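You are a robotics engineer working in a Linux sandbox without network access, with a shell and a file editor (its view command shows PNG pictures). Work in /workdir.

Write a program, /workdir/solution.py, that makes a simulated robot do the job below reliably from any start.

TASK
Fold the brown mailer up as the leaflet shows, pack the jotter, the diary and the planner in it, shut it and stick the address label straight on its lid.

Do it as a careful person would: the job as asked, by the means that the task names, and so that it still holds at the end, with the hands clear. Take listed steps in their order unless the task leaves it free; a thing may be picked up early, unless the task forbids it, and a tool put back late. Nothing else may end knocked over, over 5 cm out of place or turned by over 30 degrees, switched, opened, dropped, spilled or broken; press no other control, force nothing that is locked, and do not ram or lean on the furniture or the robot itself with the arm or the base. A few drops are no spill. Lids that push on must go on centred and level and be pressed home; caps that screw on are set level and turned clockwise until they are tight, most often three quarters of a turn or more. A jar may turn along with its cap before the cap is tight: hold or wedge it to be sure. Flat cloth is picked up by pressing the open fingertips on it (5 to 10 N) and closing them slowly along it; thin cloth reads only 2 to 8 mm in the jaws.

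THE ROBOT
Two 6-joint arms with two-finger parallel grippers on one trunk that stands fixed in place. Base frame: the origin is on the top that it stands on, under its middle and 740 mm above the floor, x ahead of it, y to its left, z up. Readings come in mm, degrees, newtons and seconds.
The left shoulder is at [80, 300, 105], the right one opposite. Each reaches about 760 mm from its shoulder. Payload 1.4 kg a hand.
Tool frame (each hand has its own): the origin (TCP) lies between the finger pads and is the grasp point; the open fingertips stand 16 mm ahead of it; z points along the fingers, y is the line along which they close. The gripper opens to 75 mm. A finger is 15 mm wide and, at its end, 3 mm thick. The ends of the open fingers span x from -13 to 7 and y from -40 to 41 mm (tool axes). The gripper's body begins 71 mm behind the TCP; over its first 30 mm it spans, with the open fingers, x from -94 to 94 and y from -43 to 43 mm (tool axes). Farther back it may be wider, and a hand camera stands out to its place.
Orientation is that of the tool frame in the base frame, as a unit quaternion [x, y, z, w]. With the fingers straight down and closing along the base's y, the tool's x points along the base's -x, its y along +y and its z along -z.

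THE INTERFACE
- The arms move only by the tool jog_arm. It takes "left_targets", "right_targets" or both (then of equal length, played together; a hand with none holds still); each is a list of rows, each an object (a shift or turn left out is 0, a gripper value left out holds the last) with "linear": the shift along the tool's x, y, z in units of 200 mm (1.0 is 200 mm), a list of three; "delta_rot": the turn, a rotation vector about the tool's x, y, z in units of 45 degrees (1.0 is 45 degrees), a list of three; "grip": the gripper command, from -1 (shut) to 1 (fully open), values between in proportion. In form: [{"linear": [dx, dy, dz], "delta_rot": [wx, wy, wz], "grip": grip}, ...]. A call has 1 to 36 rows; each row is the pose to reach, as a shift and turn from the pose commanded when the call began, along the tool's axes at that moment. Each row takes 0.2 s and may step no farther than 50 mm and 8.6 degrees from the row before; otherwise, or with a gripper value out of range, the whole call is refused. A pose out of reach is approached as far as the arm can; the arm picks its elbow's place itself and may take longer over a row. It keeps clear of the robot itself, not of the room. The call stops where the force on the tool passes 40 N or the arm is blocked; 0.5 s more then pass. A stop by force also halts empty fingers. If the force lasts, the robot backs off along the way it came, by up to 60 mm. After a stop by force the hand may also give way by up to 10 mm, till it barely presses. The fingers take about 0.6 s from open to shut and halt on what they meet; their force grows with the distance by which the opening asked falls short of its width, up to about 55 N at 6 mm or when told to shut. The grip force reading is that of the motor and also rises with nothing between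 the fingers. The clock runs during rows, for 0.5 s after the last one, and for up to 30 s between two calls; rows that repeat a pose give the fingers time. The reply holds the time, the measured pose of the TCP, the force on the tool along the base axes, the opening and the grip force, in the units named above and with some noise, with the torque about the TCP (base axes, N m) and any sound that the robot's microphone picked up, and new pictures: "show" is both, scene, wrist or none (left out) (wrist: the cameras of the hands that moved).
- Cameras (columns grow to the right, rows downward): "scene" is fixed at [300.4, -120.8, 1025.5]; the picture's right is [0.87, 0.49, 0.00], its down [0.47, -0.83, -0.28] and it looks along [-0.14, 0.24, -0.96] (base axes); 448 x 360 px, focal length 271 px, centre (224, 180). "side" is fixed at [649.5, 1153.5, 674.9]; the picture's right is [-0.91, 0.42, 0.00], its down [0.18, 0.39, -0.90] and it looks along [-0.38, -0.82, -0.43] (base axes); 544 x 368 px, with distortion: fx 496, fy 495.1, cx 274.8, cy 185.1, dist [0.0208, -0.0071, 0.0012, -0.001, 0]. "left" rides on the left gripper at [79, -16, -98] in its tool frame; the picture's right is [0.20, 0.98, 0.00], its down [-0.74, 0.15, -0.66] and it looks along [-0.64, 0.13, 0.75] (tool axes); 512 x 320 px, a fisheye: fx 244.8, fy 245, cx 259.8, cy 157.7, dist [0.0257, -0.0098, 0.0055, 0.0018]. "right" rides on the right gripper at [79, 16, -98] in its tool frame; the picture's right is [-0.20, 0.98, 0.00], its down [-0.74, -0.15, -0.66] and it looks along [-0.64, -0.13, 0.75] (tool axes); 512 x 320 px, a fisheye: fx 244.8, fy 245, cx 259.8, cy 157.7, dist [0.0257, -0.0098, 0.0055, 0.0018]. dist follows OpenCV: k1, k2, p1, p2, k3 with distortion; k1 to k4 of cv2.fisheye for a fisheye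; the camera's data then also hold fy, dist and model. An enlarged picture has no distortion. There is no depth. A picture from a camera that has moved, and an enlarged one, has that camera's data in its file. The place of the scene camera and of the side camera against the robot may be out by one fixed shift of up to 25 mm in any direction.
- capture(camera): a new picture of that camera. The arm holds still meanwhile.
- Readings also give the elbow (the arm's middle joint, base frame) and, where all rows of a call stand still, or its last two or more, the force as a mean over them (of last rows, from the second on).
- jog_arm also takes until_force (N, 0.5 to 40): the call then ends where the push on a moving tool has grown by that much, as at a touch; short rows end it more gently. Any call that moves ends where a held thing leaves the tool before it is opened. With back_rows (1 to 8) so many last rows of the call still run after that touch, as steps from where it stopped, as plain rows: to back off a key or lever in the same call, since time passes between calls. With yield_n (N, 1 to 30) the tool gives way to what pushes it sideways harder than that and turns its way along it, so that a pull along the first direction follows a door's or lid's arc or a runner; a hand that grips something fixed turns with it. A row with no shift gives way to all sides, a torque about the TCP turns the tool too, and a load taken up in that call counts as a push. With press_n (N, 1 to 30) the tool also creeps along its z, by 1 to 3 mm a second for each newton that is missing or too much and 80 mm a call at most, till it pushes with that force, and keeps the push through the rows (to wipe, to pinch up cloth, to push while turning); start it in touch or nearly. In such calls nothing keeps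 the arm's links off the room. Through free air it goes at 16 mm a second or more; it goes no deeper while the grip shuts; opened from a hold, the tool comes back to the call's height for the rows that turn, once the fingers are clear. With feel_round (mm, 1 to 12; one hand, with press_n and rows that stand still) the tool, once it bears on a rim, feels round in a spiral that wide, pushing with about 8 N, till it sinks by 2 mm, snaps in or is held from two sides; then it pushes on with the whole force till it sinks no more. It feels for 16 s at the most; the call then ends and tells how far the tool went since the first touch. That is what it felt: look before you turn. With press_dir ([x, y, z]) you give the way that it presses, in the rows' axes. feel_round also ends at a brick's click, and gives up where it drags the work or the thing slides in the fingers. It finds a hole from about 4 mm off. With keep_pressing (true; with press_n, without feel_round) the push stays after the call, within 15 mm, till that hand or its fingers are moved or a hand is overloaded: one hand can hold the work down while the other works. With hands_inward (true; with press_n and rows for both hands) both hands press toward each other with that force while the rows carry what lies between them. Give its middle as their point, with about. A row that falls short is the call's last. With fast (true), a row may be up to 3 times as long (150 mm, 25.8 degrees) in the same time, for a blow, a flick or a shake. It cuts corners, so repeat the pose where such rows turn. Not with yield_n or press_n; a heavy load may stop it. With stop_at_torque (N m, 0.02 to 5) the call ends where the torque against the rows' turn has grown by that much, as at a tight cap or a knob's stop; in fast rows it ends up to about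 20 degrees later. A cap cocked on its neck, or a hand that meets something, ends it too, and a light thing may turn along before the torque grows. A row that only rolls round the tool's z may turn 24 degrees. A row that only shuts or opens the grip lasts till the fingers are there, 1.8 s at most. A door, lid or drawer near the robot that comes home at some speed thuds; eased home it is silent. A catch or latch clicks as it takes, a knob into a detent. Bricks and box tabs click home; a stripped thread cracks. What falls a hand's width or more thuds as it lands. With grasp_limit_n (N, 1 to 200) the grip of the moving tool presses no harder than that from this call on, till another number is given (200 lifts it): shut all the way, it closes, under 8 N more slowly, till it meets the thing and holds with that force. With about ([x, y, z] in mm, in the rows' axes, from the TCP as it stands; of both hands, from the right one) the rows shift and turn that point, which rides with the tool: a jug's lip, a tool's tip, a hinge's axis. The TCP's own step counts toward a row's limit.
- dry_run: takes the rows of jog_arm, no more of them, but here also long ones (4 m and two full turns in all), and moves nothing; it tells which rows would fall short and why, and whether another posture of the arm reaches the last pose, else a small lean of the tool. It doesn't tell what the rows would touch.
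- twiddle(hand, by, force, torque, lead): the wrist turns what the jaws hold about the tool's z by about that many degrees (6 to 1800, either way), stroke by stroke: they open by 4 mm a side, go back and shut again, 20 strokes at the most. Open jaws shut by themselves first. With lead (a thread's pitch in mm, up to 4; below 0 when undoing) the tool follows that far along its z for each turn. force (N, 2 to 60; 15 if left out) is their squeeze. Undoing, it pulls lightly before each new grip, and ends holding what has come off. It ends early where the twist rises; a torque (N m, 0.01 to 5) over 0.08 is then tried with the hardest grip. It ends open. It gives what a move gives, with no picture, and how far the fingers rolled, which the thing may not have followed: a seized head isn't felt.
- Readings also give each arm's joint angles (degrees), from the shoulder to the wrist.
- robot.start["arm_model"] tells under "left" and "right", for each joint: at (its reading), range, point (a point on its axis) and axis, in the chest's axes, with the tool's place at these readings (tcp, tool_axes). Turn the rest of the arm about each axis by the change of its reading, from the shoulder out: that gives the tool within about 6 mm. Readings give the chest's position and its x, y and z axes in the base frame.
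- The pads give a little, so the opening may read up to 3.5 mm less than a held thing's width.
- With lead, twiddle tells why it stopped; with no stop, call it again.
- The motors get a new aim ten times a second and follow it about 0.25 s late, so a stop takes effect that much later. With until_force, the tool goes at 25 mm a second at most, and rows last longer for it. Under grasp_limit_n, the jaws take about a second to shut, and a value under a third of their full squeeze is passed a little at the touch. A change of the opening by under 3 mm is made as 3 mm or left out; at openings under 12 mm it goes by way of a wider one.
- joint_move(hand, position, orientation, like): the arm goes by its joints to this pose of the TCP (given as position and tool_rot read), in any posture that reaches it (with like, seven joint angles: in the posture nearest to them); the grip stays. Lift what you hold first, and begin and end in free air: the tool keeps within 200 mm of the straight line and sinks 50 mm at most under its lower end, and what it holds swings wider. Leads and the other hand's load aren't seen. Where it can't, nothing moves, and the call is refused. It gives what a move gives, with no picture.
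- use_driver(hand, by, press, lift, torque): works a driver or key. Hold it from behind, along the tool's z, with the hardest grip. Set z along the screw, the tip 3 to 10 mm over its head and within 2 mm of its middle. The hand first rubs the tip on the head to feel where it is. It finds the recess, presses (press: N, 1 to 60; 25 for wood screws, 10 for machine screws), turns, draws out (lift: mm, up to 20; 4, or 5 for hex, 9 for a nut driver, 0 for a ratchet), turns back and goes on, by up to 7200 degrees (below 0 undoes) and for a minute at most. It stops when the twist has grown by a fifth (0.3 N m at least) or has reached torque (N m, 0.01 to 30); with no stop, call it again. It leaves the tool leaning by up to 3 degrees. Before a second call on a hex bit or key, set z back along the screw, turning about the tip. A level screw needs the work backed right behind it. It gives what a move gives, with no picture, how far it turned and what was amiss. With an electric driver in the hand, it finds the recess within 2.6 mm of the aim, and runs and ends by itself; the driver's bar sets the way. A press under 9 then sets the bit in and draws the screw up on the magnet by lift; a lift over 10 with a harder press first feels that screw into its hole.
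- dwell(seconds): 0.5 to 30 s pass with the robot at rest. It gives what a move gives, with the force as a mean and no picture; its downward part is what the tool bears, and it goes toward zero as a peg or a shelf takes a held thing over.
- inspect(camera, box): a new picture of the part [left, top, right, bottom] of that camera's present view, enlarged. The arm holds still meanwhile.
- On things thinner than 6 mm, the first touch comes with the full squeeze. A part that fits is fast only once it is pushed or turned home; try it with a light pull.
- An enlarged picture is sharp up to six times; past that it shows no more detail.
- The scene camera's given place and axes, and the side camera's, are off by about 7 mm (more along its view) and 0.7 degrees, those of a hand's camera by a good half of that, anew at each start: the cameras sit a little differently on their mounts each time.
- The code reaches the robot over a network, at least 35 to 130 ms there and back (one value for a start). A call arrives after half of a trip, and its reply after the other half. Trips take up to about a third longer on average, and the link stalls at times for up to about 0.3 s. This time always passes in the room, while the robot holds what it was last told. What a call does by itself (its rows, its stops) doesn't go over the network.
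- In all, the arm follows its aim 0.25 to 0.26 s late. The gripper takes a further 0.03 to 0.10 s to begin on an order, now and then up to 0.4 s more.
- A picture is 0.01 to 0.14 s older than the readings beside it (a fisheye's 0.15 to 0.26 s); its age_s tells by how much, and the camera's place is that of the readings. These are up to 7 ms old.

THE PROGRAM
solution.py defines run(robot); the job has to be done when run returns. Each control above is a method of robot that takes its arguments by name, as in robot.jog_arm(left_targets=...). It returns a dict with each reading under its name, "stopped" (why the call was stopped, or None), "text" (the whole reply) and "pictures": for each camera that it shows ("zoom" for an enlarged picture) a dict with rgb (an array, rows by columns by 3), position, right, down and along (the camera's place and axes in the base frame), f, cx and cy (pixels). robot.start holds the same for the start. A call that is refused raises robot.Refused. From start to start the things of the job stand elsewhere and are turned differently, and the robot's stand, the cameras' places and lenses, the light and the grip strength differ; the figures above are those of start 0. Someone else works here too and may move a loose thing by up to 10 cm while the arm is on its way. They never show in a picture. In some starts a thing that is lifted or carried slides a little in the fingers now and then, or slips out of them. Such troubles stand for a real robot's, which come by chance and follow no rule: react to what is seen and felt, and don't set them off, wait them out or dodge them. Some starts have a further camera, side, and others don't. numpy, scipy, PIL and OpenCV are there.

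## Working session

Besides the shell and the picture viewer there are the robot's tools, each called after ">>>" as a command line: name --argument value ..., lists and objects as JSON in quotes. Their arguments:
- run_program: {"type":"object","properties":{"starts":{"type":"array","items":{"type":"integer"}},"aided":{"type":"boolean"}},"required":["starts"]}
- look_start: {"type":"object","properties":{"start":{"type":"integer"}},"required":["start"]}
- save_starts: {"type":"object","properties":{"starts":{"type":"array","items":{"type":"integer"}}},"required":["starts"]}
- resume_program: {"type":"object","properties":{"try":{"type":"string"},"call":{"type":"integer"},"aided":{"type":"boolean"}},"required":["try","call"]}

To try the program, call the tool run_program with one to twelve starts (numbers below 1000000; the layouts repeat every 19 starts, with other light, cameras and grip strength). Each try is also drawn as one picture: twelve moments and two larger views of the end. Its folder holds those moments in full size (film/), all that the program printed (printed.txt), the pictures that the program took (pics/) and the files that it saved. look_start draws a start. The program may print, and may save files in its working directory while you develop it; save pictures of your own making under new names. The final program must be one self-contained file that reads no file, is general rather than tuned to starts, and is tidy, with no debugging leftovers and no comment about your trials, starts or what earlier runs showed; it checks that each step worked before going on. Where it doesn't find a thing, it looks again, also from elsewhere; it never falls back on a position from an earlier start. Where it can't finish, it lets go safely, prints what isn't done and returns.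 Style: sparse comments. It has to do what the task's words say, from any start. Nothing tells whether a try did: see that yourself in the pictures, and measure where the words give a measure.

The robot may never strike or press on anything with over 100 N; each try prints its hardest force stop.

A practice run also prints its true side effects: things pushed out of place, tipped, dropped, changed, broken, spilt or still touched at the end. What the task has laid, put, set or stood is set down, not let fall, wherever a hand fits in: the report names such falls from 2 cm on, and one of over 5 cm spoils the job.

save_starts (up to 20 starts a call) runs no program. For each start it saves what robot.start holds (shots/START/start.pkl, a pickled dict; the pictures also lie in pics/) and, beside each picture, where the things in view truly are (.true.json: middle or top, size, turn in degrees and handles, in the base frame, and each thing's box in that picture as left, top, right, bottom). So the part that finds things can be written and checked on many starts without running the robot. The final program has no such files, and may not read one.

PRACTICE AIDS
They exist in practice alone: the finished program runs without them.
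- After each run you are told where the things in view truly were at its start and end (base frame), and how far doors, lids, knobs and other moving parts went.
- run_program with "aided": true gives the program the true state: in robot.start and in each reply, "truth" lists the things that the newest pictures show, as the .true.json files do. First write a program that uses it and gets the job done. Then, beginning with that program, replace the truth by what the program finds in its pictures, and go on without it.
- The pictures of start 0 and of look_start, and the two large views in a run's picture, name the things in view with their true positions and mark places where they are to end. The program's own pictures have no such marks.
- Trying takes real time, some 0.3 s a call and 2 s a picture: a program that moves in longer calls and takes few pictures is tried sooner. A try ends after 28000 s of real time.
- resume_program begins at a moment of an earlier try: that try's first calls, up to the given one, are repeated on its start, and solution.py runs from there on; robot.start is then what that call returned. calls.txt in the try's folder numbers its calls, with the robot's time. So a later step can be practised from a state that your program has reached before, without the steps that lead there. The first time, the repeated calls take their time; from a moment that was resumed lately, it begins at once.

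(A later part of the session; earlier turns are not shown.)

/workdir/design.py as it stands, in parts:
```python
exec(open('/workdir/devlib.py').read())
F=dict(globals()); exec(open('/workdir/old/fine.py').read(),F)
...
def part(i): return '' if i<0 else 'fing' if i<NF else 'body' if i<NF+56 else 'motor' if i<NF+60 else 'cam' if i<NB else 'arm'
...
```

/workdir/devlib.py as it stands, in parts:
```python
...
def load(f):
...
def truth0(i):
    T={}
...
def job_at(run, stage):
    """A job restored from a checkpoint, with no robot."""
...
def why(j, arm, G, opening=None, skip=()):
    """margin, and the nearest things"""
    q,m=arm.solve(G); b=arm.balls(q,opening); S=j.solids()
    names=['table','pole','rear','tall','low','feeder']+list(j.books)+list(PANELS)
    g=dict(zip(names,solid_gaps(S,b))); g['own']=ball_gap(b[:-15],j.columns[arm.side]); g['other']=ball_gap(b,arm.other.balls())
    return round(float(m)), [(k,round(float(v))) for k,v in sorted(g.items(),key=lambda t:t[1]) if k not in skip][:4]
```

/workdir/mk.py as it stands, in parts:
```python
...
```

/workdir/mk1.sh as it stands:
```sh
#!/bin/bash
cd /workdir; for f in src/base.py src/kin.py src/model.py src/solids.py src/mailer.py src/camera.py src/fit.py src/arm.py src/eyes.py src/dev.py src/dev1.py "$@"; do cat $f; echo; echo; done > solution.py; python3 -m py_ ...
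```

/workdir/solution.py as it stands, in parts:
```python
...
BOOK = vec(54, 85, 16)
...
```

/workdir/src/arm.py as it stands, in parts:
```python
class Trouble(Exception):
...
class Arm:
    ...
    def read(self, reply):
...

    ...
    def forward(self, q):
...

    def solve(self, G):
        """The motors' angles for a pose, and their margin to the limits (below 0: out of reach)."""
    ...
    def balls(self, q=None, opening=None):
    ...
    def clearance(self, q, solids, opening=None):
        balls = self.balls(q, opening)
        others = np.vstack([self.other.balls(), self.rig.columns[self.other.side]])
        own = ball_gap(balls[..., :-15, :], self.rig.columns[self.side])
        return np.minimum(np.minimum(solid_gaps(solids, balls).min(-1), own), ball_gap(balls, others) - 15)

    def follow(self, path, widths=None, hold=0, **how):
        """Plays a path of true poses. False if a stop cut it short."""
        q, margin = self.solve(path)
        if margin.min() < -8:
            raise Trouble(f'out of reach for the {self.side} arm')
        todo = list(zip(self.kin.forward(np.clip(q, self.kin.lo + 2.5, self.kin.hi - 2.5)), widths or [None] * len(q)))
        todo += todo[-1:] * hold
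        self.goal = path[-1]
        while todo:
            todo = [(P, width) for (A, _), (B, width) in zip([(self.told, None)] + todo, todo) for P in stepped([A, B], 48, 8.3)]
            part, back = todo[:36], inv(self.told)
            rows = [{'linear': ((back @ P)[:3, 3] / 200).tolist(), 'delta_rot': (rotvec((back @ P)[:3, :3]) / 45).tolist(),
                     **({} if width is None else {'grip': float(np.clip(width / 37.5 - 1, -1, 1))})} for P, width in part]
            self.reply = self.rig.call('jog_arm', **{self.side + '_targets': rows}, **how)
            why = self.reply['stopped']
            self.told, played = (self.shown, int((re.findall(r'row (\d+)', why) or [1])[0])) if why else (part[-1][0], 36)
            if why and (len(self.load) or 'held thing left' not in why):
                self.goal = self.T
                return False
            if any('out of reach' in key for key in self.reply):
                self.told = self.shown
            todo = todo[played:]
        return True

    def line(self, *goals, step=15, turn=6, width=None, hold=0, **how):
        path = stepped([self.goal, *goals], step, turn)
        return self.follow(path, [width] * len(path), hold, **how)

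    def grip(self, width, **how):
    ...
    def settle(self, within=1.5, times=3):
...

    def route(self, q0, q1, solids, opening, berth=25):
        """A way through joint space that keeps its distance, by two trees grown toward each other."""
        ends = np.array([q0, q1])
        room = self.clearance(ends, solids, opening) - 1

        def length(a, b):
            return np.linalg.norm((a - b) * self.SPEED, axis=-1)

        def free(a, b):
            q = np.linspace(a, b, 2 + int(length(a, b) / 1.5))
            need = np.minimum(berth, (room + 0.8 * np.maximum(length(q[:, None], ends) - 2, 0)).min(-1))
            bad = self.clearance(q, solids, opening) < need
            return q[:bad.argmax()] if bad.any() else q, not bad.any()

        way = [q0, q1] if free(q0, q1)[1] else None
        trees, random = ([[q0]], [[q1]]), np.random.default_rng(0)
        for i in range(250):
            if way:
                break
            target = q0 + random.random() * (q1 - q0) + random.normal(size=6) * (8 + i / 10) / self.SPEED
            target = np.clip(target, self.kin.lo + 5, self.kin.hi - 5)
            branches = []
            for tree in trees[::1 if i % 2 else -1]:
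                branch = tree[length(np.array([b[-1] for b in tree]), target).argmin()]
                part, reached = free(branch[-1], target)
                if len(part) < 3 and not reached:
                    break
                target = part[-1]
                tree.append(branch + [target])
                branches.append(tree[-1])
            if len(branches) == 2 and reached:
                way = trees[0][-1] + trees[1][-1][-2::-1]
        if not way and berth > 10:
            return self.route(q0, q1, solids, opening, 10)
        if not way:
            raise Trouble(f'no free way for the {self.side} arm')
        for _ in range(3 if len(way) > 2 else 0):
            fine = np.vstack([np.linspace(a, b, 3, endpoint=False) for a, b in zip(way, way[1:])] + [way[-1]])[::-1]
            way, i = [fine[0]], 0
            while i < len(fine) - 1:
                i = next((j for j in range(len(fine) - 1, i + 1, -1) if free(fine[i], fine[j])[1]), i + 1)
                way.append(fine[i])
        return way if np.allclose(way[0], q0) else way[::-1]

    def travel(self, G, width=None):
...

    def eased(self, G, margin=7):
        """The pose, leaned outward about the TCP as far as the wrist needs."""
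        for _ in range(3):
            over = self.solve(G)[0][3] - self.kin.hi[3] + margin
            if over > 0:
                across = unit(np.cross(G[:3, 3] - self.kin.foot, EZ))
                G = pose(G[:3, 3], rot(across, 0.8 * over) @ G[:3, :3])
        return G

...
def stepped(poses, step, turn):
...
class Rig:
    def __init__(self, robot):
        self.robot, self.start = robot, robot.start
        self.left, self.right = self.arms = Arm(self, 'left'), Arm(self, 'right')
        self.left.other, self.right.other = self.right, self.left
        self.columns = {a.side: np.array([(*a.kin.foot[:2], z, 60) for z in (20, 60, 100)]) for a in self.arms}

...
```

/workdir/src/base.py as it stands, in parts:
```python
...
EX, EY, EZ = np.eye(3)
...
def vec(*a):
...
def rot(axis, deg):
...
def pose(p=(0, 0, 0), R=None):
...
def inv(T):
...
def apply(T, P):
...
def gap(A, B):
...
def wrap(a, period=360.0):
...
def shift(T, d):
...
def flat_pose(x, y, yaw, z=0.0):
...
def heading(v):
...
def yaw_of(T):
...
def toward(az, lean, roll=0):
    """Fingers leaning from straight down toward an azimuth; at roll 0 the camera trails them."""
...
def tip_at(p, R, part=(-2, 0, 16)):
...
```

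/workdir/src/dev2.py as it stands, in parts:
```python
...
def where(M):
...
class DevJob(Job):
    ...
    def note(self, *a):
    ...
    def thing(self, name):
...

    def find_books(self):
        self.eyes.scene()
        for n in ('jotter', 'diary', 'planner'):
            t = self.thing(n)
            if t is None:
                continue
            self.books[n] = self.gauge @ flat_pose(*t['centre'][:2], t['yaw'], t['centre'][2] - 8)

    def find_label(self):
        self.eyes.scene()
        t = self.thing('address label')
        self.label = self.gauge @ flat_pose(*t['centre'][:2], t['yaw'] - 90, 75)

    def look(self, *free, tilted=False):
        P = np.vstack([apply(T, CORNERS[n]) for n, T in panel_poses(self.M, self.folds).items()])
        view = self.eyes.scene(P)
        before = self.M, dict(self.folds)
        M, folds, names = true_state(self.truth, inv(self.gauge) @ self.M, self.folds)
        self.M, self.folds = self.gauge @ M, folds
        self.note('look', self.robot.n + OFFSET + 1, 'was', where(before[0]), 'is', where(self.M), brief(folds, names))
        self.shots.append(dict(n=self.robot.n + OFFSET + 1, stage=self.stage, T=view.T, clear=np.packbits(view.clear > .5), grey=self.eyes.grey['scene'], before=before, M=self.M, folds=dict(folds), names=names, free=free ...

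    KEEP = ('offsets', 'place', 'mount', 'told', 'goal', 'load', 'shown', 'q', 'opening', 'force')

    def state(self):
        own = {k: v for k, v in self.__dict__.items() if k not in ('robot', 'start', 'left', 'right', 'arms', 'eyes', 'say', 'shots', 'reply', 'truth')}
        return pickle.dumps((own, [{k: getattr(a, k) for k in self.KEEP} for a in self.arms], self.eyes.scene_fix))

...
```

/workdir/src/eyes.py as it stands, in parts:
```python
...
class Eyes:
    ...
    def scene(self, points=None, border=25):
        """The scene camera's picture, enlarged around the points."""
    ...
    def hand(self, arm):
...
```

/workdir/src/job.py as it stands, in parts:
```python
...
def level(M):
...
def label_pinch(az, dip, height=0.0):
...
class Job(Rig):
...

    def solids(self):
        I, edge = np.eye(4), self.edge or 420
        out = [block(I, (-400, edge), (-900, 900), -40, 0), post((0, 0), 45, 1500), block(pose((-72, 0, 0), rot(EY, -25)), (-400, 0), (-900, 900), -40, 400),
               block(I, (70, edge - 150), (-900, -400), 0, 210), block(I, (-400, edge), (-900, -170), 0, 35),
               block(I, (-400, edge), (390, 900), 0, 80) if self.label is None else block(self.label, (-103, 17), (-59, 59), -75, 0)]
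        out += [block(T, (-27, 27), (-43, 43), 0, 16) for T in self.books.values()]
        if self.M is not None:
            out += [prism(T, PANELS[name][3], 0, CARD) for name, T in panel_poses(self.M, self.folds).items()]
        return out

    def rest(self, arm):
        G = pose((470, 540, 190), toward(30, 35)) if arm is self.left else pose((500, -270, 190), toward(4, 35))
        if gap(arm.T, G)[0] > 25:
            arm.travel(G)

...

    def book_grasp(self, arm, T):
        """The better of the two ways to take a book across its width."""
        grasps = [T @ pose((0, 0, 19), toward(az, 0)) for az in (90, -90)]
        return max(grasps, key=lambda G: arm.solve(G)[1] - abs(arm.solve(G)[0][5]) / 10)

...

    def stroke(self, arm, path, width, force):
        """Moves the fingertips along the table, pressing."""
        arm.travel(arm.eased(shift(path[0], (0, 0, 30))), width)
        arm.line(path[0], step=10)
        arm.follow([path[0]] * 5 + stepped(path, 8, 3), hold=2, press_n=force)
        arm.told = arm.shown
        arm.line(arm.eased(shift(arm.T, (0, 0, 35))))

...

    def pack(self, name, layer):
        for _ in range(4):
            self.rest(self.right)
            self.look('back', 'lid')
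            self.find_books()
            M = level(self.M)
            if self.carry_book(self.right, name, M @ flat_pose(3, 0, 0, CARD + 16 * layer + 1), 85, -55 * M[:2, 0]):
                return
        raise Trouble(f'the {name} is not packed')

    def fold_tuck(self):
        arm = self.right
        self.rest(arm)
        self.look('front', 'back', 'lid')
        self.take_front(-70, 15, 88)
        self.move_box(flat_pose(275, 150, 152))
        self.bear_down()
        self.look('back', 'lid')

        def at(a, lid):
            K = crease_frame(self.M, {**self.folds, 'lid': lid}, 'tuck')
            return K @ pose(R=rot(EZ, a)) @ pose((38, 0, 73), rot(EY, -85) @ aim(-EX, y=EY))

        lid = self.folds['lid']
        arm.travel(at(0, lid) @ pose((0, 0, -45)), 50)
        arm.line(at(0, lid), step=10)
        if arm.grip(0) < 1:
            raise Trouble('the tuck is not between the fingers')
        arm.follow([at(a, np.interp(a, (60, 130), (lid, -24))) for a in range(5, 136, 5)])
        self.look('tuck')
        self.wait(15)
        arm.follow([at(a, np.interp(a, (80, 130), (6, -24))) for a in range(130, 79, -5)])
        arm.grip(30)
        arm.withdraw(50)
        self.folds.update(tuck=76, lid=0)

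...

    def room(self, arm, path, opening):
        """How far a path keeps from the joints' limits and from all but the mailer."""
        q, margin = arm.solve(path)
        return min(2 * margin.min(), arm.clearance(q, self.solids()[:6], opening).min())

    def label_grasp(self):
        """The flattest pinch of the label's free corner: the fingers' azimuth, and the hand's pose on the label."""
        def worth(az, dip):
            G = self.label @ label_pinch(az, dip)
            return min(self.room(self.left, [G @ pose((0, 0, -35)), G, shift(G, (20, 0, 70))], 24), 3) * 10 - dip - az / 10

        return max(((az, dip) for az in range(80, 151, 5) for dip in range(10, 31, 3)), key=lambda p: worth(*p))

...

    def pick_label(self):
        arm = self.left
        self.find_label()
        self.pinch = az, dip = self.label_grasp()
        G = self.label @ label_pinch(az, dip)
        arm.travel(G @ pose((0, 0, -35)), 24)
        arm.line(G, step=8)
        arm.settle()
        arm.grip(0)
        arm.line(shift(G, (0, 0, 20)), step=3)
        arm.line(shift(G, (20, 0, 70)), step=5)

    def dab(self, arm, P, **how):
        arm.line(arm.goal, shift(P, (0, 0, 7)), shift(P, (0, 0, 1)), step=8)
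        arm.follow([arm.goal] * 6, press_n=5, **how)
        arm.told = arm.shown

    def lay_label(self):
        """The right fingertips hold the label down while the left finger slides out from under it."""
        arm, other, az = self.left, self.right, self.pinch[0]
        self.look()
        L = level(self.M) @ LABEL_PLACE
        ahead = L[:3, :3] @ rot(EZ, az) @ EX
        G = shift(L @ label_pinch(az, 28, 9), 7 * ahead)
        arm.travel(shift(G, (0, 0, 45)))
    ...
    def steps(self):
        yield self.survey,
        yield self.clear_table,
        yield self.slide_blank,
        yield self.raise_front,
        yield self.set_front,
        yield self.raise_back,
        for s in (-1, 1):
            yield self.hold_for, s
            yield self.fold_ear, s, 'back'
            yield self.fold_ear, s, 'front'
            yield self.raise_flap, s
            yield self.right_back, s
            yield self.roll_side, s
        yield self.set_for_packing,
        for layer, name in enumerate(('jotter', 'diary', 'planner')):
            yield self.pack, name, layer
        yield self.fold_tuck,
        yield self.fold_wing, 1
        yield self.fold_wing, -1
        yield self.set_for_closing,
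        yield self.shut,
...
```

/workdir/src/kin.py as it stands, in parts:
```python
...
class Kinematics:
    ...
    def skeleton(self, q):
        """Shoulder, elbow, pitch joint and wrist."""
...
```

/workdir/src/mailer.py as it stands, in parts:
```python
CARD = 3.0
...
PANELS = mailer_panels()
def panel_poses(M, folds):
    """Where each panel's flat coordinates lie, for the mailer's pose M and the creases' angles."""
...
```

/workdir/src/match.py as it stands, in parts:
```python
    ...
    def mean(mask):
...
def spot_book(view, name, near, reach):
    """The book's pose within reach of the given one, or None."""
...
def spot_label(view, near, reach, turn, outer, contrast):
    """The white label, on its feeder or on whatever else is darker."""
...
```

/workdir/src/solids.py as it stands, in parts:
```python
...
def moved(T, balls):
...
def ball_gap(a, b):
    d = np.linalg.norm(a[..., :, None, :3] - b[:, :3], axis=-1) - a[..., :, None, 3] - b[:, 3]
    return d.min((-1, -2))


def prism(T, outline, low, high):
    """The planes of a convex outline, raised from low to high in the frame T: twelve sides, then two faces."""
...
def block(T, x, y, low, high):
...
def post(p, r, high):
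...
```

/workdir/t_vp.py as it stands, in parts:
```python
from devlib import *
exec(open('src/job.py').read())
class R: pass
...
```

```bash
cd /workdir && python3 - <<'E'
s=open('src/arm.py').read()
s=s.replace("""        own = ball_gap(balls[..., :-15, :], self.rig.columns[self.side])
""","""        joints, t = self.kin.skeleton(q)[..., :2, None, :], np.linspace(0, 0.6, 5)[:, None]
        upper = joints[..., 0, :, :] * (1 - t) + joints[..., 1, :, :] * t
        own = np.minimum(ball_gap(balls[..., :-15, :], self.rig.columns[self.side]),
                         ball_gap(balls[..., :-15, :], np.concatenate([upper, 52 + 0 * upper[..., :1]], -1)))
""")
a=s.index("            why = self.reply['stopped']"); b=s.index("    def line(")
s=s[:a]+'''            why = self.reply['stopped']
            short = next((text for key, text in self.reply.items() if 'out of reach' in key), None)
            misses += bool(short)
            if not why and not short:
                self.told, todo = part[-1][0], todo[36:]
                continue
            self.told, todo = self.shown, todo[int((re.findall(r'row (\\d+)', why or short) or [1])[0]):]
            if misses > 5 or why and (len(self.load) or 'held thing left' not in why):
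                self.goal = self.T
                return False
        return True

'''+s[b:]
s=s.replace("        self.goal = path[-1]\n        while todo:","        self.goal, misses = path[-1], 0\n        while todo:")
s=s.replace("def route(self, q0, q1, solids, opening, berth=25):","def route(self, q0, q1, solids, opening, berth):")
s=s.replace("""        if not way and berth > 10:
            return self.route(q0, q1, solids, opening, 10)
        if not way:
            raise Trouble(f'no free way for the {self.side} arm')
""","""        if not way:
            return self.route(q0, q1, solids, opening, berth - 13) if berth > 15 else None
""")
s=s.replace("trees, random = ([[q0]], [[q1]]), np.random.default_rng(0)","trees, random = ([[q0]], [[q1]]), self.rig.random")
a=s.index("        self.told = self.shown\n        way = self.route"); b=s.index("    def eased")
s=s[:a]+'''        for berth in (25, 25, 38):
            self.told = self.shown
            way = self.route(self.q, q1, self.rig.solids(), self.opening, berth)
            if not way:
                continue
            path = [self.T]
            for a, b in zip(way, way[1:]):
                n = 2 + int(np.abs((b - a) * self.SPEED).max() / 2.5)
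                path += list(self.forward(a + (b - a) * np.sin(np.linspace(0, math.pi / 2, n)[1:, None]) ** 2))
            if self.follow(path[1:]):
                return self.settle(2.5, 2)
            reached = int(np.argmin([sum(gap(P, self.T)) for P in path]))
            self.follow(path[reached::-1][:12])
        raise Trouble(f'no free way for the {self.side} arm')

'''+s[b:]
s=s.replace("self.robot, self.start = robot, robot.start","self.robot, self.start, self.random = robot, robot.start, np.random.default_rng(0)")
open('src/arm.py','w').write(s)

s=open('src/solids.py').read()
s=s.replace("d = np.linalg.norm(a[..., :, None, :3] - b[:, :3], axis=-1) - a[..., :, None, 3] - b[:, 3]","a, b = a[..., :, None, :], b[..., None, :, :]\n    d = np.linalg.norm(a[..., :3] - b[..., :3], axis=-1) - a[..., 3] - b[..., 3]")
open('src/solids.py','w').write(s)

s=open('src/job.py').read()
a=s.index("    def solids(self)"); b=s.index("    def rest(")
s=s[:a]+'''    def solids(self, low=True, mailer=True):
        """What the arms keep clear of: the post, the leaflet stands, the bench's other things and the work itself."""
        I, edge = np.eye(4), self.edge or 420
        out = [post((0, 0), 45, 1500), block(pose((-72, 0, 0), rot(EY, -25)), (-400, 0), (-900, 900), -40, 400),
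               block(I, (edge - 222 if self.edge else 120, edge - 178), (-900, -325), 0, 210)]
        if low:
            out += [block(I, (-400, edge), (-900, 900), -40, 0), block(I, (-400, edge), (-900, -170), 0, 35)]
        if self.label is None:
            out.append(block(I, (-400, edge), (390, 900), 0, 80))
        else:
            out.append(block(self.label, (-103, 17), FEEDER[2:], -75, 0))
        out += [block(T, (-27, 27), (-43, 43), 0, 16) for T in self.books.values()]
        if mailer and self.M is not None:
            out += [prism(T, PANELS[name][3], 0, CARD) for name, T in panel_poses(self.M, self.folds).items()]
        return out

    def room(self, arm, path, opening, low=True):
        """How far a path keeps from the joints' limits and from all but the mailer."""
        q, margin = arm.solve(path)
        return min(2 * margin.min(), arm.clearance(q, self.solids(low, False), opening).min())

'''+s[b:]
a=s.index("    def room(self, arm, path, opening):"); b=s.index("    def label_grasp")
s=s[:a]+s[b:]

a=s.index("    def book_grasp"); b=s.index("    def stroke")
s=s[:a]+'''    def vantages(self, arm, points):
        """Takes the hand camera over each of these points in turn."""
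        for x, y in points:
            ways = [arm.eased(pose((x, y, z), toward(heading((x, y, 0) - arm.kin.foot), lean))) for z in (210, 170) for lean in (0, 20)]
            try:
                arm.travel(max(ways, key=lambda G: min(self.room(arm, [G], 75), 15)))
            except Trouble:
                continue
            yield self.eyes.hand(arm)

    def find_book(self, name):
        """Looks over the whole bench: from above, then through each hand."""
        def views():
            yield self.eyes.scene([(x, y, 0) for x in (-40, 390) for y in (-520, 160)])
            for arm in self.arms:
                self.rest(arm)
            yield self.eyes.scene()
            yield from self.vantages(self.right, [(self.edge - 60, -400), (250, -150)])
            self.rest(self.right)
            yield from self.vantages(self.left, [(260, 120)])

        for view in views():
            T = spot_book(view, name, flat_pose(170, -90, 0), 440)
            if T is not None and -70 < T[0, 3] < self.edge + 20:
                self.books[name] = T
                return
        raise Trouble(f'the {name} is not to be seen')

    def book_grasp(self, name):
        """An arm, its pose across the book, and whether that is upright and central."""
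        T = self.books.pop(name)

        def worth(arm, az, lean, along):
            G = T @ tip_at((0, along, 3 + abs(lean) / 10), toward(az, lean))
            room = self.room(arm, [G, arm.eased(shift(G, (0, 0, 60)))], 75, False)
            return (min(room, 14) * 3 - abs(lean) / 2 - abs(along) / 4 - abs(arm.solve(G)[0][5]) / 30 - 45 * (arm is self.left),
                    arm, G, lean == 0)

        best = max((worth(arm, az, lean, along) for arm in self.arms for az in (90, -90) for lean in (0, 15, -15, 30, -30)
                    for along in (0, 20, -20)), key=lambda way: way[0])
        self.books[name] = T
        return best[1:]

    def sight_book(self, name):
        """Brings a hand over the book, and makes sure through its camera that the book is still there."""
        for _ in range(5):
            if name not in self.books:
                self.find_book(name)
            arm, G, _ = self.book_grasp(name)
            self.rest(arm.other)
            arm.travel(arm.eased(shift(G, (0, 0, 60))), 75)
            was = self.books.pop(name)
            T = spot_book(self.eyes.hand(arm), name, was, 130)
            self.note('sight', name, spot_book.score, T is not None and (inv(was) @ T)[:2, 3], self.book_error(name, T))
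            if T is not None:
                self.books[name] = T @ flat_pose(0, 0, 180 * round(yaw_of(inv(was) @ T) / 180))
                grasp = self.book_grasp(name)
                if gap(was, T)[0] < 30 and grasp[0] is arm:
                    return grasp
        raise Trouble(f'the {name} is not to be found under the hand')

    def carry_path(self, arm, G, end, height, approach):
        """A level way over the table that keeps its distance; the last stretch comes along the approach, unturned."""
        turn = (arm.solve(end)[0] - arm.solve(G)[0]) @ (arm.kin.sign[0], 0, 0, 0, 0, arm.kin.sign[2])
        turn += wrap(yaw_of(end @ inv(G)) - turn)
        first, last, solids, ways = G[:2, 3], end[:2, 3] - approach, self.solids(), []
        for via in [(first + last) / 2] + [vec(x, y) for x in (140, 190, 240, 290) for y in range(-330, 151, 80)]:
            legs = np.linalg.norm(via - first), np.linalg.norm(last - via)
            path = [arm.eased(pose((*p, height + 19), rot(EZ, turn * t) @ G[:3, :3]))
                    for p, t in ((first, 0), (via, legs[0] / (sum(legs) + 1)), (last, 1), (end[:2, 3], 1))]
            q, margin = arm.solve(stepped(path[:3], 25, 12))
            room = np.minimum(arm.clearance(q, solids, BOOK[0]), 25)
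            ways.append((min(margin.min(), 3) * 50 + room.min() * 20 + room.mean() * 10 - sum(legs), path))
        return max(ways, key=lambda way: way[0])[1]

    def carry_book(self, name, arm, G, target, height, approach=(0, 0)):
        """False if the book was missed, or lost on the way."""
        hold = inv(self.books.pop(name)) @ G
        end = max((target @ flat_pose(0, 0, a) @ hold for a in (0, 180)),
                  key=lambda P: min(self.room(arm, [P, arm.eased(shift(P, (0, 0, height)))], 60, False), 14) - abs(arm.solve(P)[0][5]) / 30)
        arm.travel(arm.eased(shift(G, (0, 0, 45))))
        done = arm.line(G, step=10) and abs(arm.grip(0) - BOOK[0]) < 5
        if done:
            arm.load = moved(inv(hold), np.array([(x, y, 8, 12) for x in (-17, 17) for y in (-32, 0, 32)], float))
            done = arm.line(*self.carry_path(arm, G, end, height, approach), hold=1) and arm.opening > 45
            if done:
                arm.settle()
            if arm.opening > 45:
                done = arm.line(end if done else shift(arm.T, (0, 0, G[2, 3] - arm.T[2, 3])), step=10) and done
            arm.load = arm.load[:0]
        arm.grip(60 if done else 75)
        arm.line(arm.eased(shift(arm.goal, (0, 0, max(0, height + 19 - arm.goal[2, 3])))))
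        if done:
            self.books[name] = target
        return done

    def park(self, name):
        """Lays the book aside, at the right; the left hand passes on what only it can reach."""
        spot = flat_pose(self.edge - 55, -310 - 85 * list(COVERS).index(name), 90)
        for _ in range(6):
            arm, G, _ = self.sight_book(name)
            if self.carry_book(name, arm, G, spot if arm is self.right else flat_pose(210, -50, 45), 45) and arm is self.right:
                return
        raise Trouble(f'the {name} cannot be moved')

    def clear_table(self):
        for name in COVERS:
            self.find_book(name)
        for name in sorted(COVERS, key=lambda name: -self.books[name][0, 3]):
            self.park(name)
        self.rest(self.right)

'''+s[b:]

a=s.index("    def pack(self"); b=s.index("    def fold_tuck")
s=s[:a]+'''    def pack(self, name, layer):
        for _ in range(6):
            self.rest(self.right)
            self.look('back', 'lid')
            place = level(self.M) @ flat_pose(3, 0, 0, CARD + BOOK[2] * layer + 1)
            arm, G, upright = self.sight_book(name)
            if arm is self.left or not upright:
                self.park(name)
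                continue
            self.carry_book(name, arm, G, place, 85, -55 * place[:2, 0])
            if gap(arm.T, place)[0] < 160:
                T = spot_book(self.eyes.hand(arm), name, place, 60)
                self.note('packed', name, spot_book.score, T is not None and where(inv(place) @ T))
                if T is not None:
                    self.books[name] = T
                    if (np.abs(apply(inv(place) @ T, [(x, y, 0) for x in (-27, 27) for y in (-43, 43)])).max(0) < (52, 76, 9)).all():
                        return
        raise Trouble(f'the {name} is not packed')

'''+s[b:]

s=s.replace('''    def label_grasp(self):''','''    def find_label(self):
        arm = self.left

        def views():
            bench = [(x, y, 75) for x in (-40, 390) for y in (370, 700)]
            yield self.eyes.scene(bench)
            arm.travel(pose((330, 200, 210), toward(-20, 30)))
            yield self.eyes.scene(bench)
            yield from self.vantages(arm, [(330, 480), (200, 560)])

        for view in views():
            T = spot_label(view, flat_pose(190, 560, 0, 75), 210, 60, [FEEDER], 0.5)
            if T is not None:
                self.label = T
                self.note('label', spot_label.score, self.label_error())
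                return
        raise Trouble('the label is not to be seen')

    def label_grasp(self):''')
s=s.replace("G, shift(G, (20, 0, 70))], 24), 3)","G, shift(G, (0, 0, 70))], 24), 3)")
a=s.index("    def pick_label"); b=s.index("    def dab")
s=s[:a]+'''    def pick_label(self):
        arm = self.left
        for _ in range(4):
            was = self.label
            arm.travel(shift(was @ label_pinch(*self.label_grasp()), (0, 0, 70)), 24)
            T = spot_label(self.eyes.hand(arm), was, 30, 12, [FEEDER], 0.4)
            if T is None:
                self.find_label()
                continue
            self.label = T
            self.note('label close', spot_label.score, self.label_error())
            if gap(was, T)[0] > 15:
                continue
            self.pinch = az, dip = self.label_grasp()
            G = T @ label_pinch(az, dip)
            arm.travel(shift(G @ pose((0, 0, -35)), (0, 0, 12)))
            arm.line(G @ pose((0, 0, -30)), G, step=8)
            arm.settle()
            arm.grip(0)
            arm.line(shift(G, (0, 0, 20)), step=3)
            arm.line(shift(G, 20 * T[:3, 0] + (0, 0, 70)), step=5)
            return

'''+s[b:]
s=s.replace("enumerate(('jotter', 'diary', 'planner'))","enumerate(COVERS)")
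open('src/job.py','w').write(s)

s=open('src/dev2.py').read()
a=s.index("    def find_books"); b=s.index("    def look(")
s=s[:a]+'''    def book_error(self, name, T):
        t = self.thing(name)
        return t and T is not None and where(inv(self.gauge @ flat_pose(*t['centre'][:2], t['yaw'])) @ T)

    def label_error(self):
        t = self.thing('address label')
        return t and where(inv(self.gauge @ flat_pose(*t['centre'][:2], t['yaw'] - 90, 75)) @ self.label)

'''+s[b:]
open('src/dev2.py','w').write(s)
s=open('devlib.py').read()
s=s.replace("names=['table','pole','rear','tall','low','feeder']","names=['pole','rear','tall','table','low','feeder']")
open('devlib.py','w').write(s)
E
cat > /tmp/s1.py <<'E'
from devlib import *
import time
j=job_at('055',27)
j.M=None
for a,G in ((j.left,pose((470, 540, 190), toward(30, 35))),(j.right,pose((500, -270, 190), toward(4, 35)))): a.q=a.solve(G)[0]
for i in range(19):
    T=truth0(i); j.edge=348 if i in (0,4,8,9,10,15,17,18) else 398
    j.books={k:flat_pose(*T[k]['centre'][:2],T[k]['yaw']) for k in COVERS}
    out=[]
    for k in sorted(COVERS,key=lambda n:-j.books[n][0,3]):
        t0=time.time()
        arm,G,up=j.book_grasp(k); B=j.books.pop(k); hold=inv(B)@G
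        spot=flat_pose(j.edge - 55, -310 - 85 * list(COVERS).index(k), 90) if arm is j.right else flat_pose(210,-50,45)
        end = max((spot @ flat_pose(0, 0, a) @ hold for a in (0, 180)),key=lambda P: min(j.room(arm, [P, arm.eased(shift(P, (0, 0, 45)))], 60, False), 14) - abs(arm.solve(P)[0][5]) / 30)
        path=j.carry_path(arm,G,end,45,(0,0))
        out.append(f"{k[0]} {arm.side[0]} lean{math.degrees(math.acos(min(1,-G[2,2]))):.0f} al{hold[1,3]:.0f} room{j.room(arm,[G,arm.eased(shift(G,(0,0,60)))],75,False):.0f} path{j.room(arm,stepped(path,20,10),54,False):.0f} end{j.room(arm,[end],60,False):.0f}")
        j.books[k]=spot
    t=T.get('address label'); j.label=flat_pose(*t['centre'][:2],t['yaw']-90,75); p=j.label_grasp(); G=j.label@label_pinch(*p)
    print(i,' | '.join(out),round(time.time()-t0,1),p,round(j.room(j.left,[G@pose((0,0,-35)),G,shift(G,(0,0,70))],24))); j.label=None
E
python3 - < /tmp/s1.py
```

```text
0 j r lean15 al6 room20 path13 end13 | d r lean0 al2 room20 path-3 end-9 | p r lean0 al-18 room20 path-20 end-24 0.4 (145, 28) -7
1 j r lean0 al2 room31 path16 end16 | d r lean0 al2 room41 path2 end16 | p r lean0 al2 room32 path-5 end12 0.4 (85, 13) 3
2 j r lean0 al2 room38 path16 end16 | d r lean0 al2 room42 path3 end16 | p r lean15 al22 room15 path-23 end-34 0.4 (85, 10) 3
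3 j r lean0 al2 room42 path16 end16 | d r lean0 al2 room43 path7 end16 | p r lean0 al2 room23 path-0 end12 0.4 (85, 13) 3
4 j r lean0 al22 room13 path9 end5 | d r lean0 al-18 room22 path-10 end-16 | p r lean30 al-26 room8 path-51 end-58 0.4 (90, 10) 8
5 j r lean0 al2 room24 path16 end16 | d r lean0 al2 room48 path5 end16 | p r lean0 al2 room17 path-1 end12 0.4 (85, 10) 3
6 j r lean0 al2 room34 path16 end16 | d r lean0 al2 room44 path5 end16 | p r lean0 al18 room15 path8 end3 0.4 (85, 10) 3
7 j r lean0 al2 room31 path16 end16 | p r lean0 al2 room24 path-6 end12 | d r lean0 al-18 room22 path14 end14 0.4 (120, 10) 6
8 j r lean15 al-2 room14 path-18 end-19 | d r lean0 al2 room23 path-3 end-9 | p r lean15 al-18 room3 path-29 end-33 0.4 (110, 10) 4
9 j r lean30 al10 room17 path6 end3 | d r lean0 al2 room20 path-3 end-9 | p r lean0 al-2 room10 path-13 end-18 0.4 (85, 10) 3
10 j r lean0 al-2 room14 path3 end-4 | d r lean0 al2 room18 path-3 end-9 | p r lean0 al-18 room15 path-20 end-24 0.4 (85, 10) 3
11 j r lean0 al2 room37 path16 end16 | d r lean0 al2 room43 path4 end16 | p r lean15 al-22 room20 path-23 end-34 0.4 (85, 10) 3
12 j r lean0 al2 room34 path16 end16 | p r lean0 al2 room26 path-2 end12 | d r lean15 al-22 room16 path-16 end-22 0.4 (150, 28) -11
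13 j r lean0 al2 room33 path16 end16 | d r lean0 al2 room42 path2 end16 | p r lean0 al2 room27 path-5 end12 0.4 (85, 10) 3
14 j r lean0 al2 room38 path16 end16 | d r lean0 al2 room46 path5 end16 | p r lean15 al-22 room14 path-23 end-34 0.4 (85, 28) 3
15 j r lean0 al2 room14 path3 end-4 | d r lean0 al-22 room17 path-4 end-4 | p r lean15 al-22 room21 path-30 end-33 0.4 (85, 10) 3
16 j r lean0 al2 room41 path16 end16 | d r lean0 al2 room35 path4 end16 | p r lean0 al2 room20 path-1 end12 0.4 (85, 10) 3
17 j r lean15 al26 room17 path13 end6 | d r lean0 al-2 room23 path-3 end-9 | p r lean0 al-2 room11 path-13 end-18 0.4 (85, 10) 3
18 j r lean15 al6 room20 path13 end13 | d r lean0 al2 room22 path-3 end-9 | p r lean15 al-2 room13 path-27 end-27 0.4 (120, 10) 3
```

```bash
cd /workdir && sed -i 's/spot = flat_pose(self.edge - 55, -310 - 85 \* list(COVERS).index(name), 90)/spot = flat_pose(self.edge - 48, -280 - 102 * list(COVERS).index(name), 0)/' src/job.py && sed -i 's/flat_pose(j.edge - 55, -310 - 85 \* list(COVERS).index(k), 90)/flat_pose(j.edge - 48, -280 - 102 * list(COVERS).index(k), 0)/' /tmp/s1.py && python3 - < /tmp/s1.py
```

```text
0 j r lean15 al6 room20 path13 end10 | d r lean0 al2 room20 path9 end8 | p r lean0 al-18 room20 path6 end1 0.5 (145, 28) -7
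1 j r lean0 al2 room31 path33 end39 | d r lean0 al2 room41 path23 end33 | p r lean0 al2 room32 path25 end20 0.4 (85, 13) 3
2 j r lean0 al2 room38 path29 end39 | d r lean0 al2 room42 path28 end33 | p r lean15 al22 room15 path19 end10 0.4 (85, 10) 3
3 j r lean0 al2 room42 path14 end39 | d r lean0 al2 room43 path23 end33 | p r lean0 al2 room23 path9 end20 0.5 (85, 13) 3
4 j r lean0 al22 room13 path13 end9 | d r lean0 al-18 room22 path11 end9 | p r lean30 al-26 room8 path0 end2 0.4 (90, 10) 8
5 j r lean0 al2 room24 path29 end39 | d r lean0 al2 room48 path27 end33 | p r lean0 al2 room17 path19 end20 0.4 (85, 10) 3
6 j r lean0 al2 room34 path32 end39 | d r lean0 al2 room44 path27 end33 | p r lean0 al18 room15 path15 end16 0.4 (85, 10) 3
7 j r lean0 al2 room31 path33 end39 | p r lean0 al2 room24 path25 end20 | d r lean0 al-18 room22 path12 end18 0.4 (120, 10) 6
8 j r lean15 al-2 room14 path4 end1 | d r lean0 al2 room23 path12 end8 | p r lean15 al-18 room3 path7 end2 0.4 (110, 10) 4
9 j r lean30 al10 room17 path11 end6 | d r lean0 al2 room20 path4 end8 | p r lean0 al-2 room10 path-2 end-2 0.4 (85, 10) 3
10 j r lean0 al-2 room14 path13 end9 | d r lean0 al2 room18 path9 end8 | p r lean0 al-18 room15 path6 end1 0.4 (85, 10) 3
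11 j r lean0 al2 room37 path23 end39 | d r lean0 al2 room43 path23 end33 | p r lean15 al-22 room20 path23 end10 0.4 (85, 10) 3
12 j r lean0 al2 room34 path31 end39 | p r lean0 al2 room26 path22 end20 | d r lean15 al-22 room16 path12 end10 0.4 (150, 28) -11
13 j r lean0 al2 room33 path28 end39 | d r lean0 al2 room42 path29 end33 | p r lean0 al2 room27 path23 end20 0.5 (85, 10) 3
14 j r lean0 al2 room38 path22 end39 | d r lean0 al2 room46 path28 end33 | p r lean15 al-22 room14 path20 end10 0.4 (85, 28) 3
15 j r lean0 al2 room14 path7 end9 | d r lean0 al-22 room17 path12 end7 | p r lean15 al-22 room21 path4 end6 0.4 (85, 10) 3
16 j r lean0 al2 room41 path23 end39 | d r lean0 al2 room35 path21 end33 | p r lean0 al2 room20 path9 end20 0.4 (85, 10) 3
17 j r lean15 al26 room17 path14 end9 | d r lean0 al-2 room23 path13 end8 | p r lean0 al-2 room11 path-1 end-2 0.4 (85, 10) 3
18 j r lean15 al6 room20 path10 end10 | d r lean0 al2 room22 path11 end8 | p r lean15 al-2 room13 path3 end4 0.4 (120, 10) 3
```

```bash
cd /workdir && python3 - <<'E'
s=open('src/job.py').read()
s=s.replace("block(I, (edge - 222 if self.edge else 120, edge - 178), (-900, -325), 0, 210)]","block(I, (edge - 215 if self.edge else 130, edge - 185), (-900, -338), 0, 205)]")
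s=s.replace("min(room, 14) * 3 - abs(lean) / 2 - abs(along) / 4","min(room, 12) * 3 - 10 * (lean != 0) - abs(lean) / 3 - abs(along) / 4")
open('src/job.py','w').write(s)
E
python3 - < /tmp/s1.py | egrep '^(0|4|8|9|15|17) '; cat > /tmp/s2.py <<'E'
from devlib import *
j=job_at('055',27)
j.M=None
for a,G in ((j.left,pose((470, 540, 190), toward(30, 35))),(j.right,pose((500, -270, 190), toward(4, 35)))): a.q=a.solve(G)[0]
for j.edge in (348,398):
    j.books={k:flat_pose(j.edge - 48, -280 - 102 * i, 0) for i,k in enumerate(COVERS)}
    for k in COVERS:
        arm,G,up=j.book_grasp(k); B=j.books.pop(k)
        print(k,up,(inv(B)@G)[:3,3],arm.solve(G)[0],why(j,arm,G,75,('low','table')),why(j,arm,arm.eased(shift(G,(0,0,60))),75,('low','table')))
E
python3 - < /tmp/s2.py
```

```text
0 j r lean0 al2 room14 path15 end15 | d r lean0 al2 room27 path18 end15 | p r lean0 al-18 room20 path6 end6 0.4 (145, 28) -7
4 j r lean0 al2 room16 path17 end15 | d r lean0 al-18 room22 path13 end16 | p r lean30 al-26 room8 path8 end3 0.4 (90, 10) 8
8 j r lean0 al2 room19 path12 end15 | d r lean0 al2 room30 path15 end15 | p r lean0 al-2 room-1 path-1 end-1 0.4 (110, 10) 4
9 j r lean0 al2 room18 path14 end15 | d r lean0 al2 room27 path13 end15 | p r lean0 al-2 room15 path-2 end-1 0.4 (85, 10) 3
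15 j r lean0 al2 room27 path11 end15 | d r lean0 al-22 room17 path19 end14 | p r lean30 al-6 room21 path7 end8 0.4 (85, 10) 3
17 j r lean0 al2 room13 path12 end15 | d r lean0 al-2 room30 path20 end15 | p r lean0 al-2 room18 path-1 end-1 0.4 (85, 10) 3
jotter True [ 0. -2. 19.] [ 12.1  -1.7 130.9  49.1  88.7 -73. ] (39, [('tall', 15), ('diary', 52), ('own', 110), ('planner', 111)]) (24, [('tall', 21), ('diary', 72), ('own', 116), ('planner', 162)])
diary True [ 0. -2. 19.] [-12.4  -1.8 131.1  49.1  88.9 -97.6] (20, [('tall', 15), ('planner', 52), ('own', 108), ('rear', 172)]) (20, [('tall', 21), ('planner', 72), ('own', 114), ('rear', 167)])
planner False [ 0.   2.2 20.5] [ -24.8    2.1  131.3   38.7  102.7 -110.7] (7, [('tall', 12), ('own', 127), ('rear', 175), ('pole', 236)]) (7, [('tall', 18), ('own', 129), ('rear', 169), ('pole', 224)])
jotter True [ 0. -2. 19.] [ 10.    8.7 119.9  49.8  88.7 -75.2] (38, [('tall', 46), ('diary', 52), ('planner', 111), ('own', 159)]) (24, [('tall', 54), ('diary', 72), ('planner', 162), ('own', 164)])
diary True [ 0.  2. 19.] [-25.6  13.8 113.6  50.9  89.1  69.2] (37, [('planner', 31), ('tall', 40), ('own', 174), ('rear', 187)]) (24, [('tall', 47), ('planner', 72), ('own', 179), ('rear', 183)])
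planner True [ 0.  2. 19.] [-40.1  24.9  98.3  55.1  89.2  54.8] (33, [('tall', 28), ('rear', 189), ('own', 226), ('pole', 265)]) (20, [('tall', 34), ('rear', 188), ('own', 230), ('pole', 262)])
```

```bash
cd /workdir && sed -i 's/-280 - 102 \* /-245 - 100 * /' src/job.py /tmp/s1.py /tmp/s2.py && python3 - < /tmp/s1.py | egrep '^(0|4|8|9|15|17) '; python3 - < /tmp/s2.py | head -3; python3 mk.py
```

```text
0 j r lean0 al2 room14 path14 end13 | d r lean0 al2 room27 path18 end16 | p r lean0 al-18 room20 path14 end13 0.4 (145, 28) -7
4 j r lean0 al2 room16 path16 end13 | d r lean0 al-18 room22 path14 end16 | p r lean30 al-26 room8 path9 end3 0.4 (90, 10) 8
8 j r lean0 al2 room19 path12 end13 | d r lean0 al2 room30 path15 end16 | p r lean0 al-2 room-1 path13 end11 0.4 (110, 10) 4
9 j r lean0 al2 room18 path14 end13 | d r lean0 al2 room27 path14 end16 | p r lean0 al-2 room15 path10 end11 0.4 (85, 10) 3
15 j r lean0 al2 room27 path11 end13 | d r lean0 al-22 room17 path18 end14 | p r lean30 al-6 room21 path7 end7 0.4 (85, 10) 3
17 j r lean0 al2 room13 path12 end13 | d r lean0 al-2 room30 path21 end16 | p r lean0 al-2 room18 path12 end11 0.4 (85, 10) 3
jotter True [ 0. -2. 19.] [ 20.    0.4 128.8  49.1  88.6 -65.2] (39, [('tall', 13), ('diary', 50), ('planner', 109), ('own', 118)]) (24, [('tall', 18), ('diary', 71), ('own', 124), ('planner', 159)])
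diary True [ 0.  2. 19.] [-22.9   1.3 128.1  49.1  89.   72. ] (39, [('tall', 12), ('planner', 29), ('own', 115), ('rear', 175)]) (24, [('tall', 18), ('planner', 71), ('own', 121), ('rear', 170)])
planner True [ 0. -2. 19.] [ -26.1    2.7  126.6   49.1   89.1 -111.3] (7, [('tall', 11), ('own', 120), ('rear', 176), ('pole', 237)]) (7, [('tall', 16), ('own', 126), ('rear', 171), ('pole', 229)])
```

>>> run_program --starts '[8,13]' --aided true

```text
start 8: the program ran to its end; ended at 510 s after 388 calls; force stops 0; side effects: none; picture: runs/059_start8/film.png
truly, at the start (base frame, mm): brown mailer middle [193.0, 184.0, 2.0], turned 98.0 degrees; jotter middle [260.0, -97.0, 8.0], turned 101.0 degrees; brown mailer inside top [189.0, 184.0, 3.0], turned 98.0 degrees; diary middle [144.0, -147.0, 8.0], turned 116.0 degrees; planner middle [15.0, -160.0, 8.0], turned 57.0 degrees; address label middle [156.0, 511.0, 75.0], turned 91.0 degrees; brown mailer right front ear middle [265.0, 317.0, 2.0], turned to -0.0 degrees (shut 90.0, open 0.0); brown mailer front wall middle [283.0, 197.0, 2.0], turned to 0.0 degrees (shut 90.0, open 0.0); spare roller middle [208.0, -300.0, 17.0], turned 90.0 degrees; brown mailer right outer wall middle [175.0, 314.0, 2.0], turned to -0.0 degrees (shut 90.0, open 0.0); brown mailer right wall top middle [170.0, 350.0, 2.0], turned to 0.0 degrees (shut 90.0, open 0.0); brown mailer left front ear middle [299.0, 77.0, 2.0], turned to -0.0 degrees (shut 90.0, open 0.0); brown mailer right inner wall middle [165.0, 385.0, 2.0], turned to 0.0 degrees (shut 90.0, open 0.0); nylon spacer middle [148.0, -450.0, 122.0], turned 90.0 degrees; worn roller middle [148.0, -450.0, 99.0], turned 90.0 degrees; nylon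 spacer middle [148.0, -450.0, 76.0], turned 90.0 degrees
truly, at the end (base frame, mm): brown mailer middle [153.0, 196.0, 2.0], turned 70.0 degrees; jotter middle [298.0, -253.0, 8.0], turned -1.0 degrees; brown mailer inside top [150.0, 197.0, 3.0], turned 70.0 degrees; diary middle [295.0, -349.0, 8.0], turned 179.0 degrees; planner middle [296.0, -454.0, 8.0], turned 180.0 degrees; address label middle [156.0, 511.0, 75.0], turned 91.0 degrees; brown mailer back wall middle [67.0, 227.0, 2.0], turned to -0.0 degrees (shut 90.0, open 0.0); brown mailer front wall middle [239.0, 165.0, 2.0], turned to 0.0 degrees (shut 90.0, open 0.0); brown mailer right outer wall middle [198.0, 319.0, 2.0], turned to 0.0 degrees (shut 90.0, open 0.0); brown mailer left outer wall middle [109.0, 73.0, 2.0], turned to 0.4 degrees (shut 90.0, open 0.0); brown mailer right back ear middle [110.0, 341.0, 2.0], turned to 0.0 degrees (shut 90.0, open 0.0); brown mailer left back ear middle [27.0, 113.0, 2.0], turned to 0.0 degrees (shut 90.0, open 0.0); brown mailer right front ear middle [279.0, 279.0, 2.0], turned to 0.0 degrees (shut 90.0, open 0.0); brown mailer left front ear middle [197.0, 51.0, 2.0], turned to 0.0 degrees (shut 90.0, open 0.0); brown mailer lid middle [-17.0, 258.0, 2.0], turned to 0.0 degrees (shut 90.0, open 0.0); brown mailer right wall top middle [210.0, 353.0, 2.0], turned to -0.0 degrees (shut 90.0, open 0.0)
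truly, parts that move: brown mailer right front ear turns from 90 (shut) to 0 (open) degrees: -0 at the start, -0 to -0 on the way, 0 at the end; brown mailer front wall turns from 90 (shut) to 0 (open) degrees: 0 at the start, 0 to 0 on the way, 0 at the end; brown mailer right outer wall turns from 90 (shut) to 0 (open) degrees: -0 at the start, -0 to -0 on the way, 0 at the end; brown mailer right wall top turns from 90 (shut) to 0 (open) degrees: 0 at the start, 0 to 0 on the way, -0 at the end; brown mailer left front ear turns from 90 (shut) to 0 (open) degrees: -0 at the start, -0 to -0 on the way, 0 at the end; brown mailer right inner wall turns from 90 (shut) to 0 (open) degrees: 0 at the start, 0 to 0 on the way, -0 at the end; brown mailer left inner wall turns from 90 (shut) to 0 (open) degrees: 0 at the start, 0 to 0 on the way, 0 at the end; brown mailer left wall top turns from 90 (shut) to 0 (open) degrees: 0 at the start, 0 to 0 on the way, -0 at the end
EXC

start 13: the program ran to its end; ended at 288 s after 155 calls; force stops 3, the hardest at 52 N; side effects: planner was let fall 4 cm into its place; picture: runs/059_start13/film.png
truly, at the start (base frame, mm): brown mailer middle [225.0, 146.0, 2.0], turned 63.0 degrees; jotter middle [309.0, -163.0, 8.0], turned 114.0 degrees; brown mailer inside top [222.0, 148.0, 3.0], turned 63.0 degrees; diary middle [193.0, -162.0, 8.0], turned 112.0 degrees; planner middle [48.0, -132.0, 8.0], turned 107.0 degrees; address label middle [215.0, 479.0, 75.0], turned 105.0 degrees; brown mailer right inner wall middle [316.0, 327.0, 2.0], turned to 0.0 degrees (shut 90.0, open 0.0); brown mailer right front ear middle [360.0, 214.0, 2.0], turned to -0.0 degrees (shut 90.0, open 0.0); brown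 mailer right wall top middle [300.0, 295.0, 2.0], turned to 0.0 degrees (shut 90.0, open 0.0); brown mailer right outer wall middle [284.0, 263.0, 2.0], turned to -0.0 degrees (shut 90.0, open 0.0); spare roller middle [258.0, -350.0, 17.0], turned 90.0 degrees; brown mailer right back ear middle [199.0, 295.0, 2.0], turned to 0.0 degrees (shut 90.0, open 0.0); brown mailer front wall middle [307.0, 105.0, 2.0], turned to 0.0 degrees (shut 90.0, open 0.0); worn roller middle [198.0, -500.0, 99.0], turned 90.0 degrees; nylon spacer middle [198.0, -500.0, 76.0], turned 90.0 degrees; rubber roller middle [198.0, -500.0, 53.0], turned 90.0 degrees
truly, at the end (base frame, mm): brown mailer middle [225.0, 146.0, 2.0], turned 63.0 degrees; jotter middle [332.0, -239.0, 8.0], turned 164.0 degrees; brown mailer inside top [222.0, 148.0, 3.0], turned 63.0 degrees; diary middle [369.0, -366.0, 8.0], turned -23.0 degrees; planner middle [56.0, -147.0, 8.0], turned 108.0 degrees; address label middle [215.0, 479.0, 75.0], turned 105.0 degrees; brown mailer left inner wall middle [135.0, -35.0, 2.0], turned to 0.0 degrees (shut 90.0, open 0.0); brown mailer left wall top middle [151.0, -3.0, 2.0], turned to 0.0 degrees (shut 90.0, open 0.0); brown mailer left outer wall middle [167.0, 29.0, 2.0], turned to -0.0 degrees (shut 90.0, open 0.0); brown mailer left back ear middle [91.0, 78.0, 2.0], turned to 0.0 degrees (shut 90.0, open 0.0); brown mailer left front ear middle [252.0, -3.0, 2.0], turned to -0.0 degrees (shut 90.0, open 0.0); leaflet middle [-141.0, -330.0, 133.0], turned 90.0 degrees; brown mailer left lid wing middle [13.0, 128.0, 2.0], turned to 0.0 degrees (shut 90.0, open 0.0); spare roller middle [258.0, -350.0, 17.0], turned 90.0 degrees; brown mailer right inner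 wall middle [316.0, 327.0, 2.0], turned to 0.0 degrees (shut 90.0, open 0.0); label feeder middle [174.0, 469.0, 38.0], turned 105.0 degrees
truly, parts that move: brown mailer right inner wall turns from 90 (shut) to 0 (open) degrees: 0 at the start, 0 to 0 on the way, 0 at the end; brown mailer right front ear turns from 90 (shut) to 0 (open) degrees: -0 at the start, -0 to -0 on the way, -0 at the end; brown mailer right wall top turns from 90 (shut) to 0 (open) degrees: 0 at the start, 0 to 0 on the way, 0 at the end; brown mailer right outer wall turns from 90 (shut) to 0 (open) degrees: -0 at the start, -0 to -0 on the way, -0 at the end; brown mailer right back ear turns from 90 (shut) to 0 (open) degrees: 0 at the start, 0 to 0 on the way, 0 at the end; brown mailer front wall turns from 90 (shut) to 0 (open) degrees: 0 at the start, 0 to 0 on the way, 0 at the end; brown mailer left front ear turns from 90 (shut) to 0 (open) degrees: -0 at the start, -0 to -0 on the way, -0 at the end; brown mailer back wall turns from 90 (shut) to 0 (open) degrees: -0 at the start, -0 to -0 on the way, -0 at the end
EXC
```

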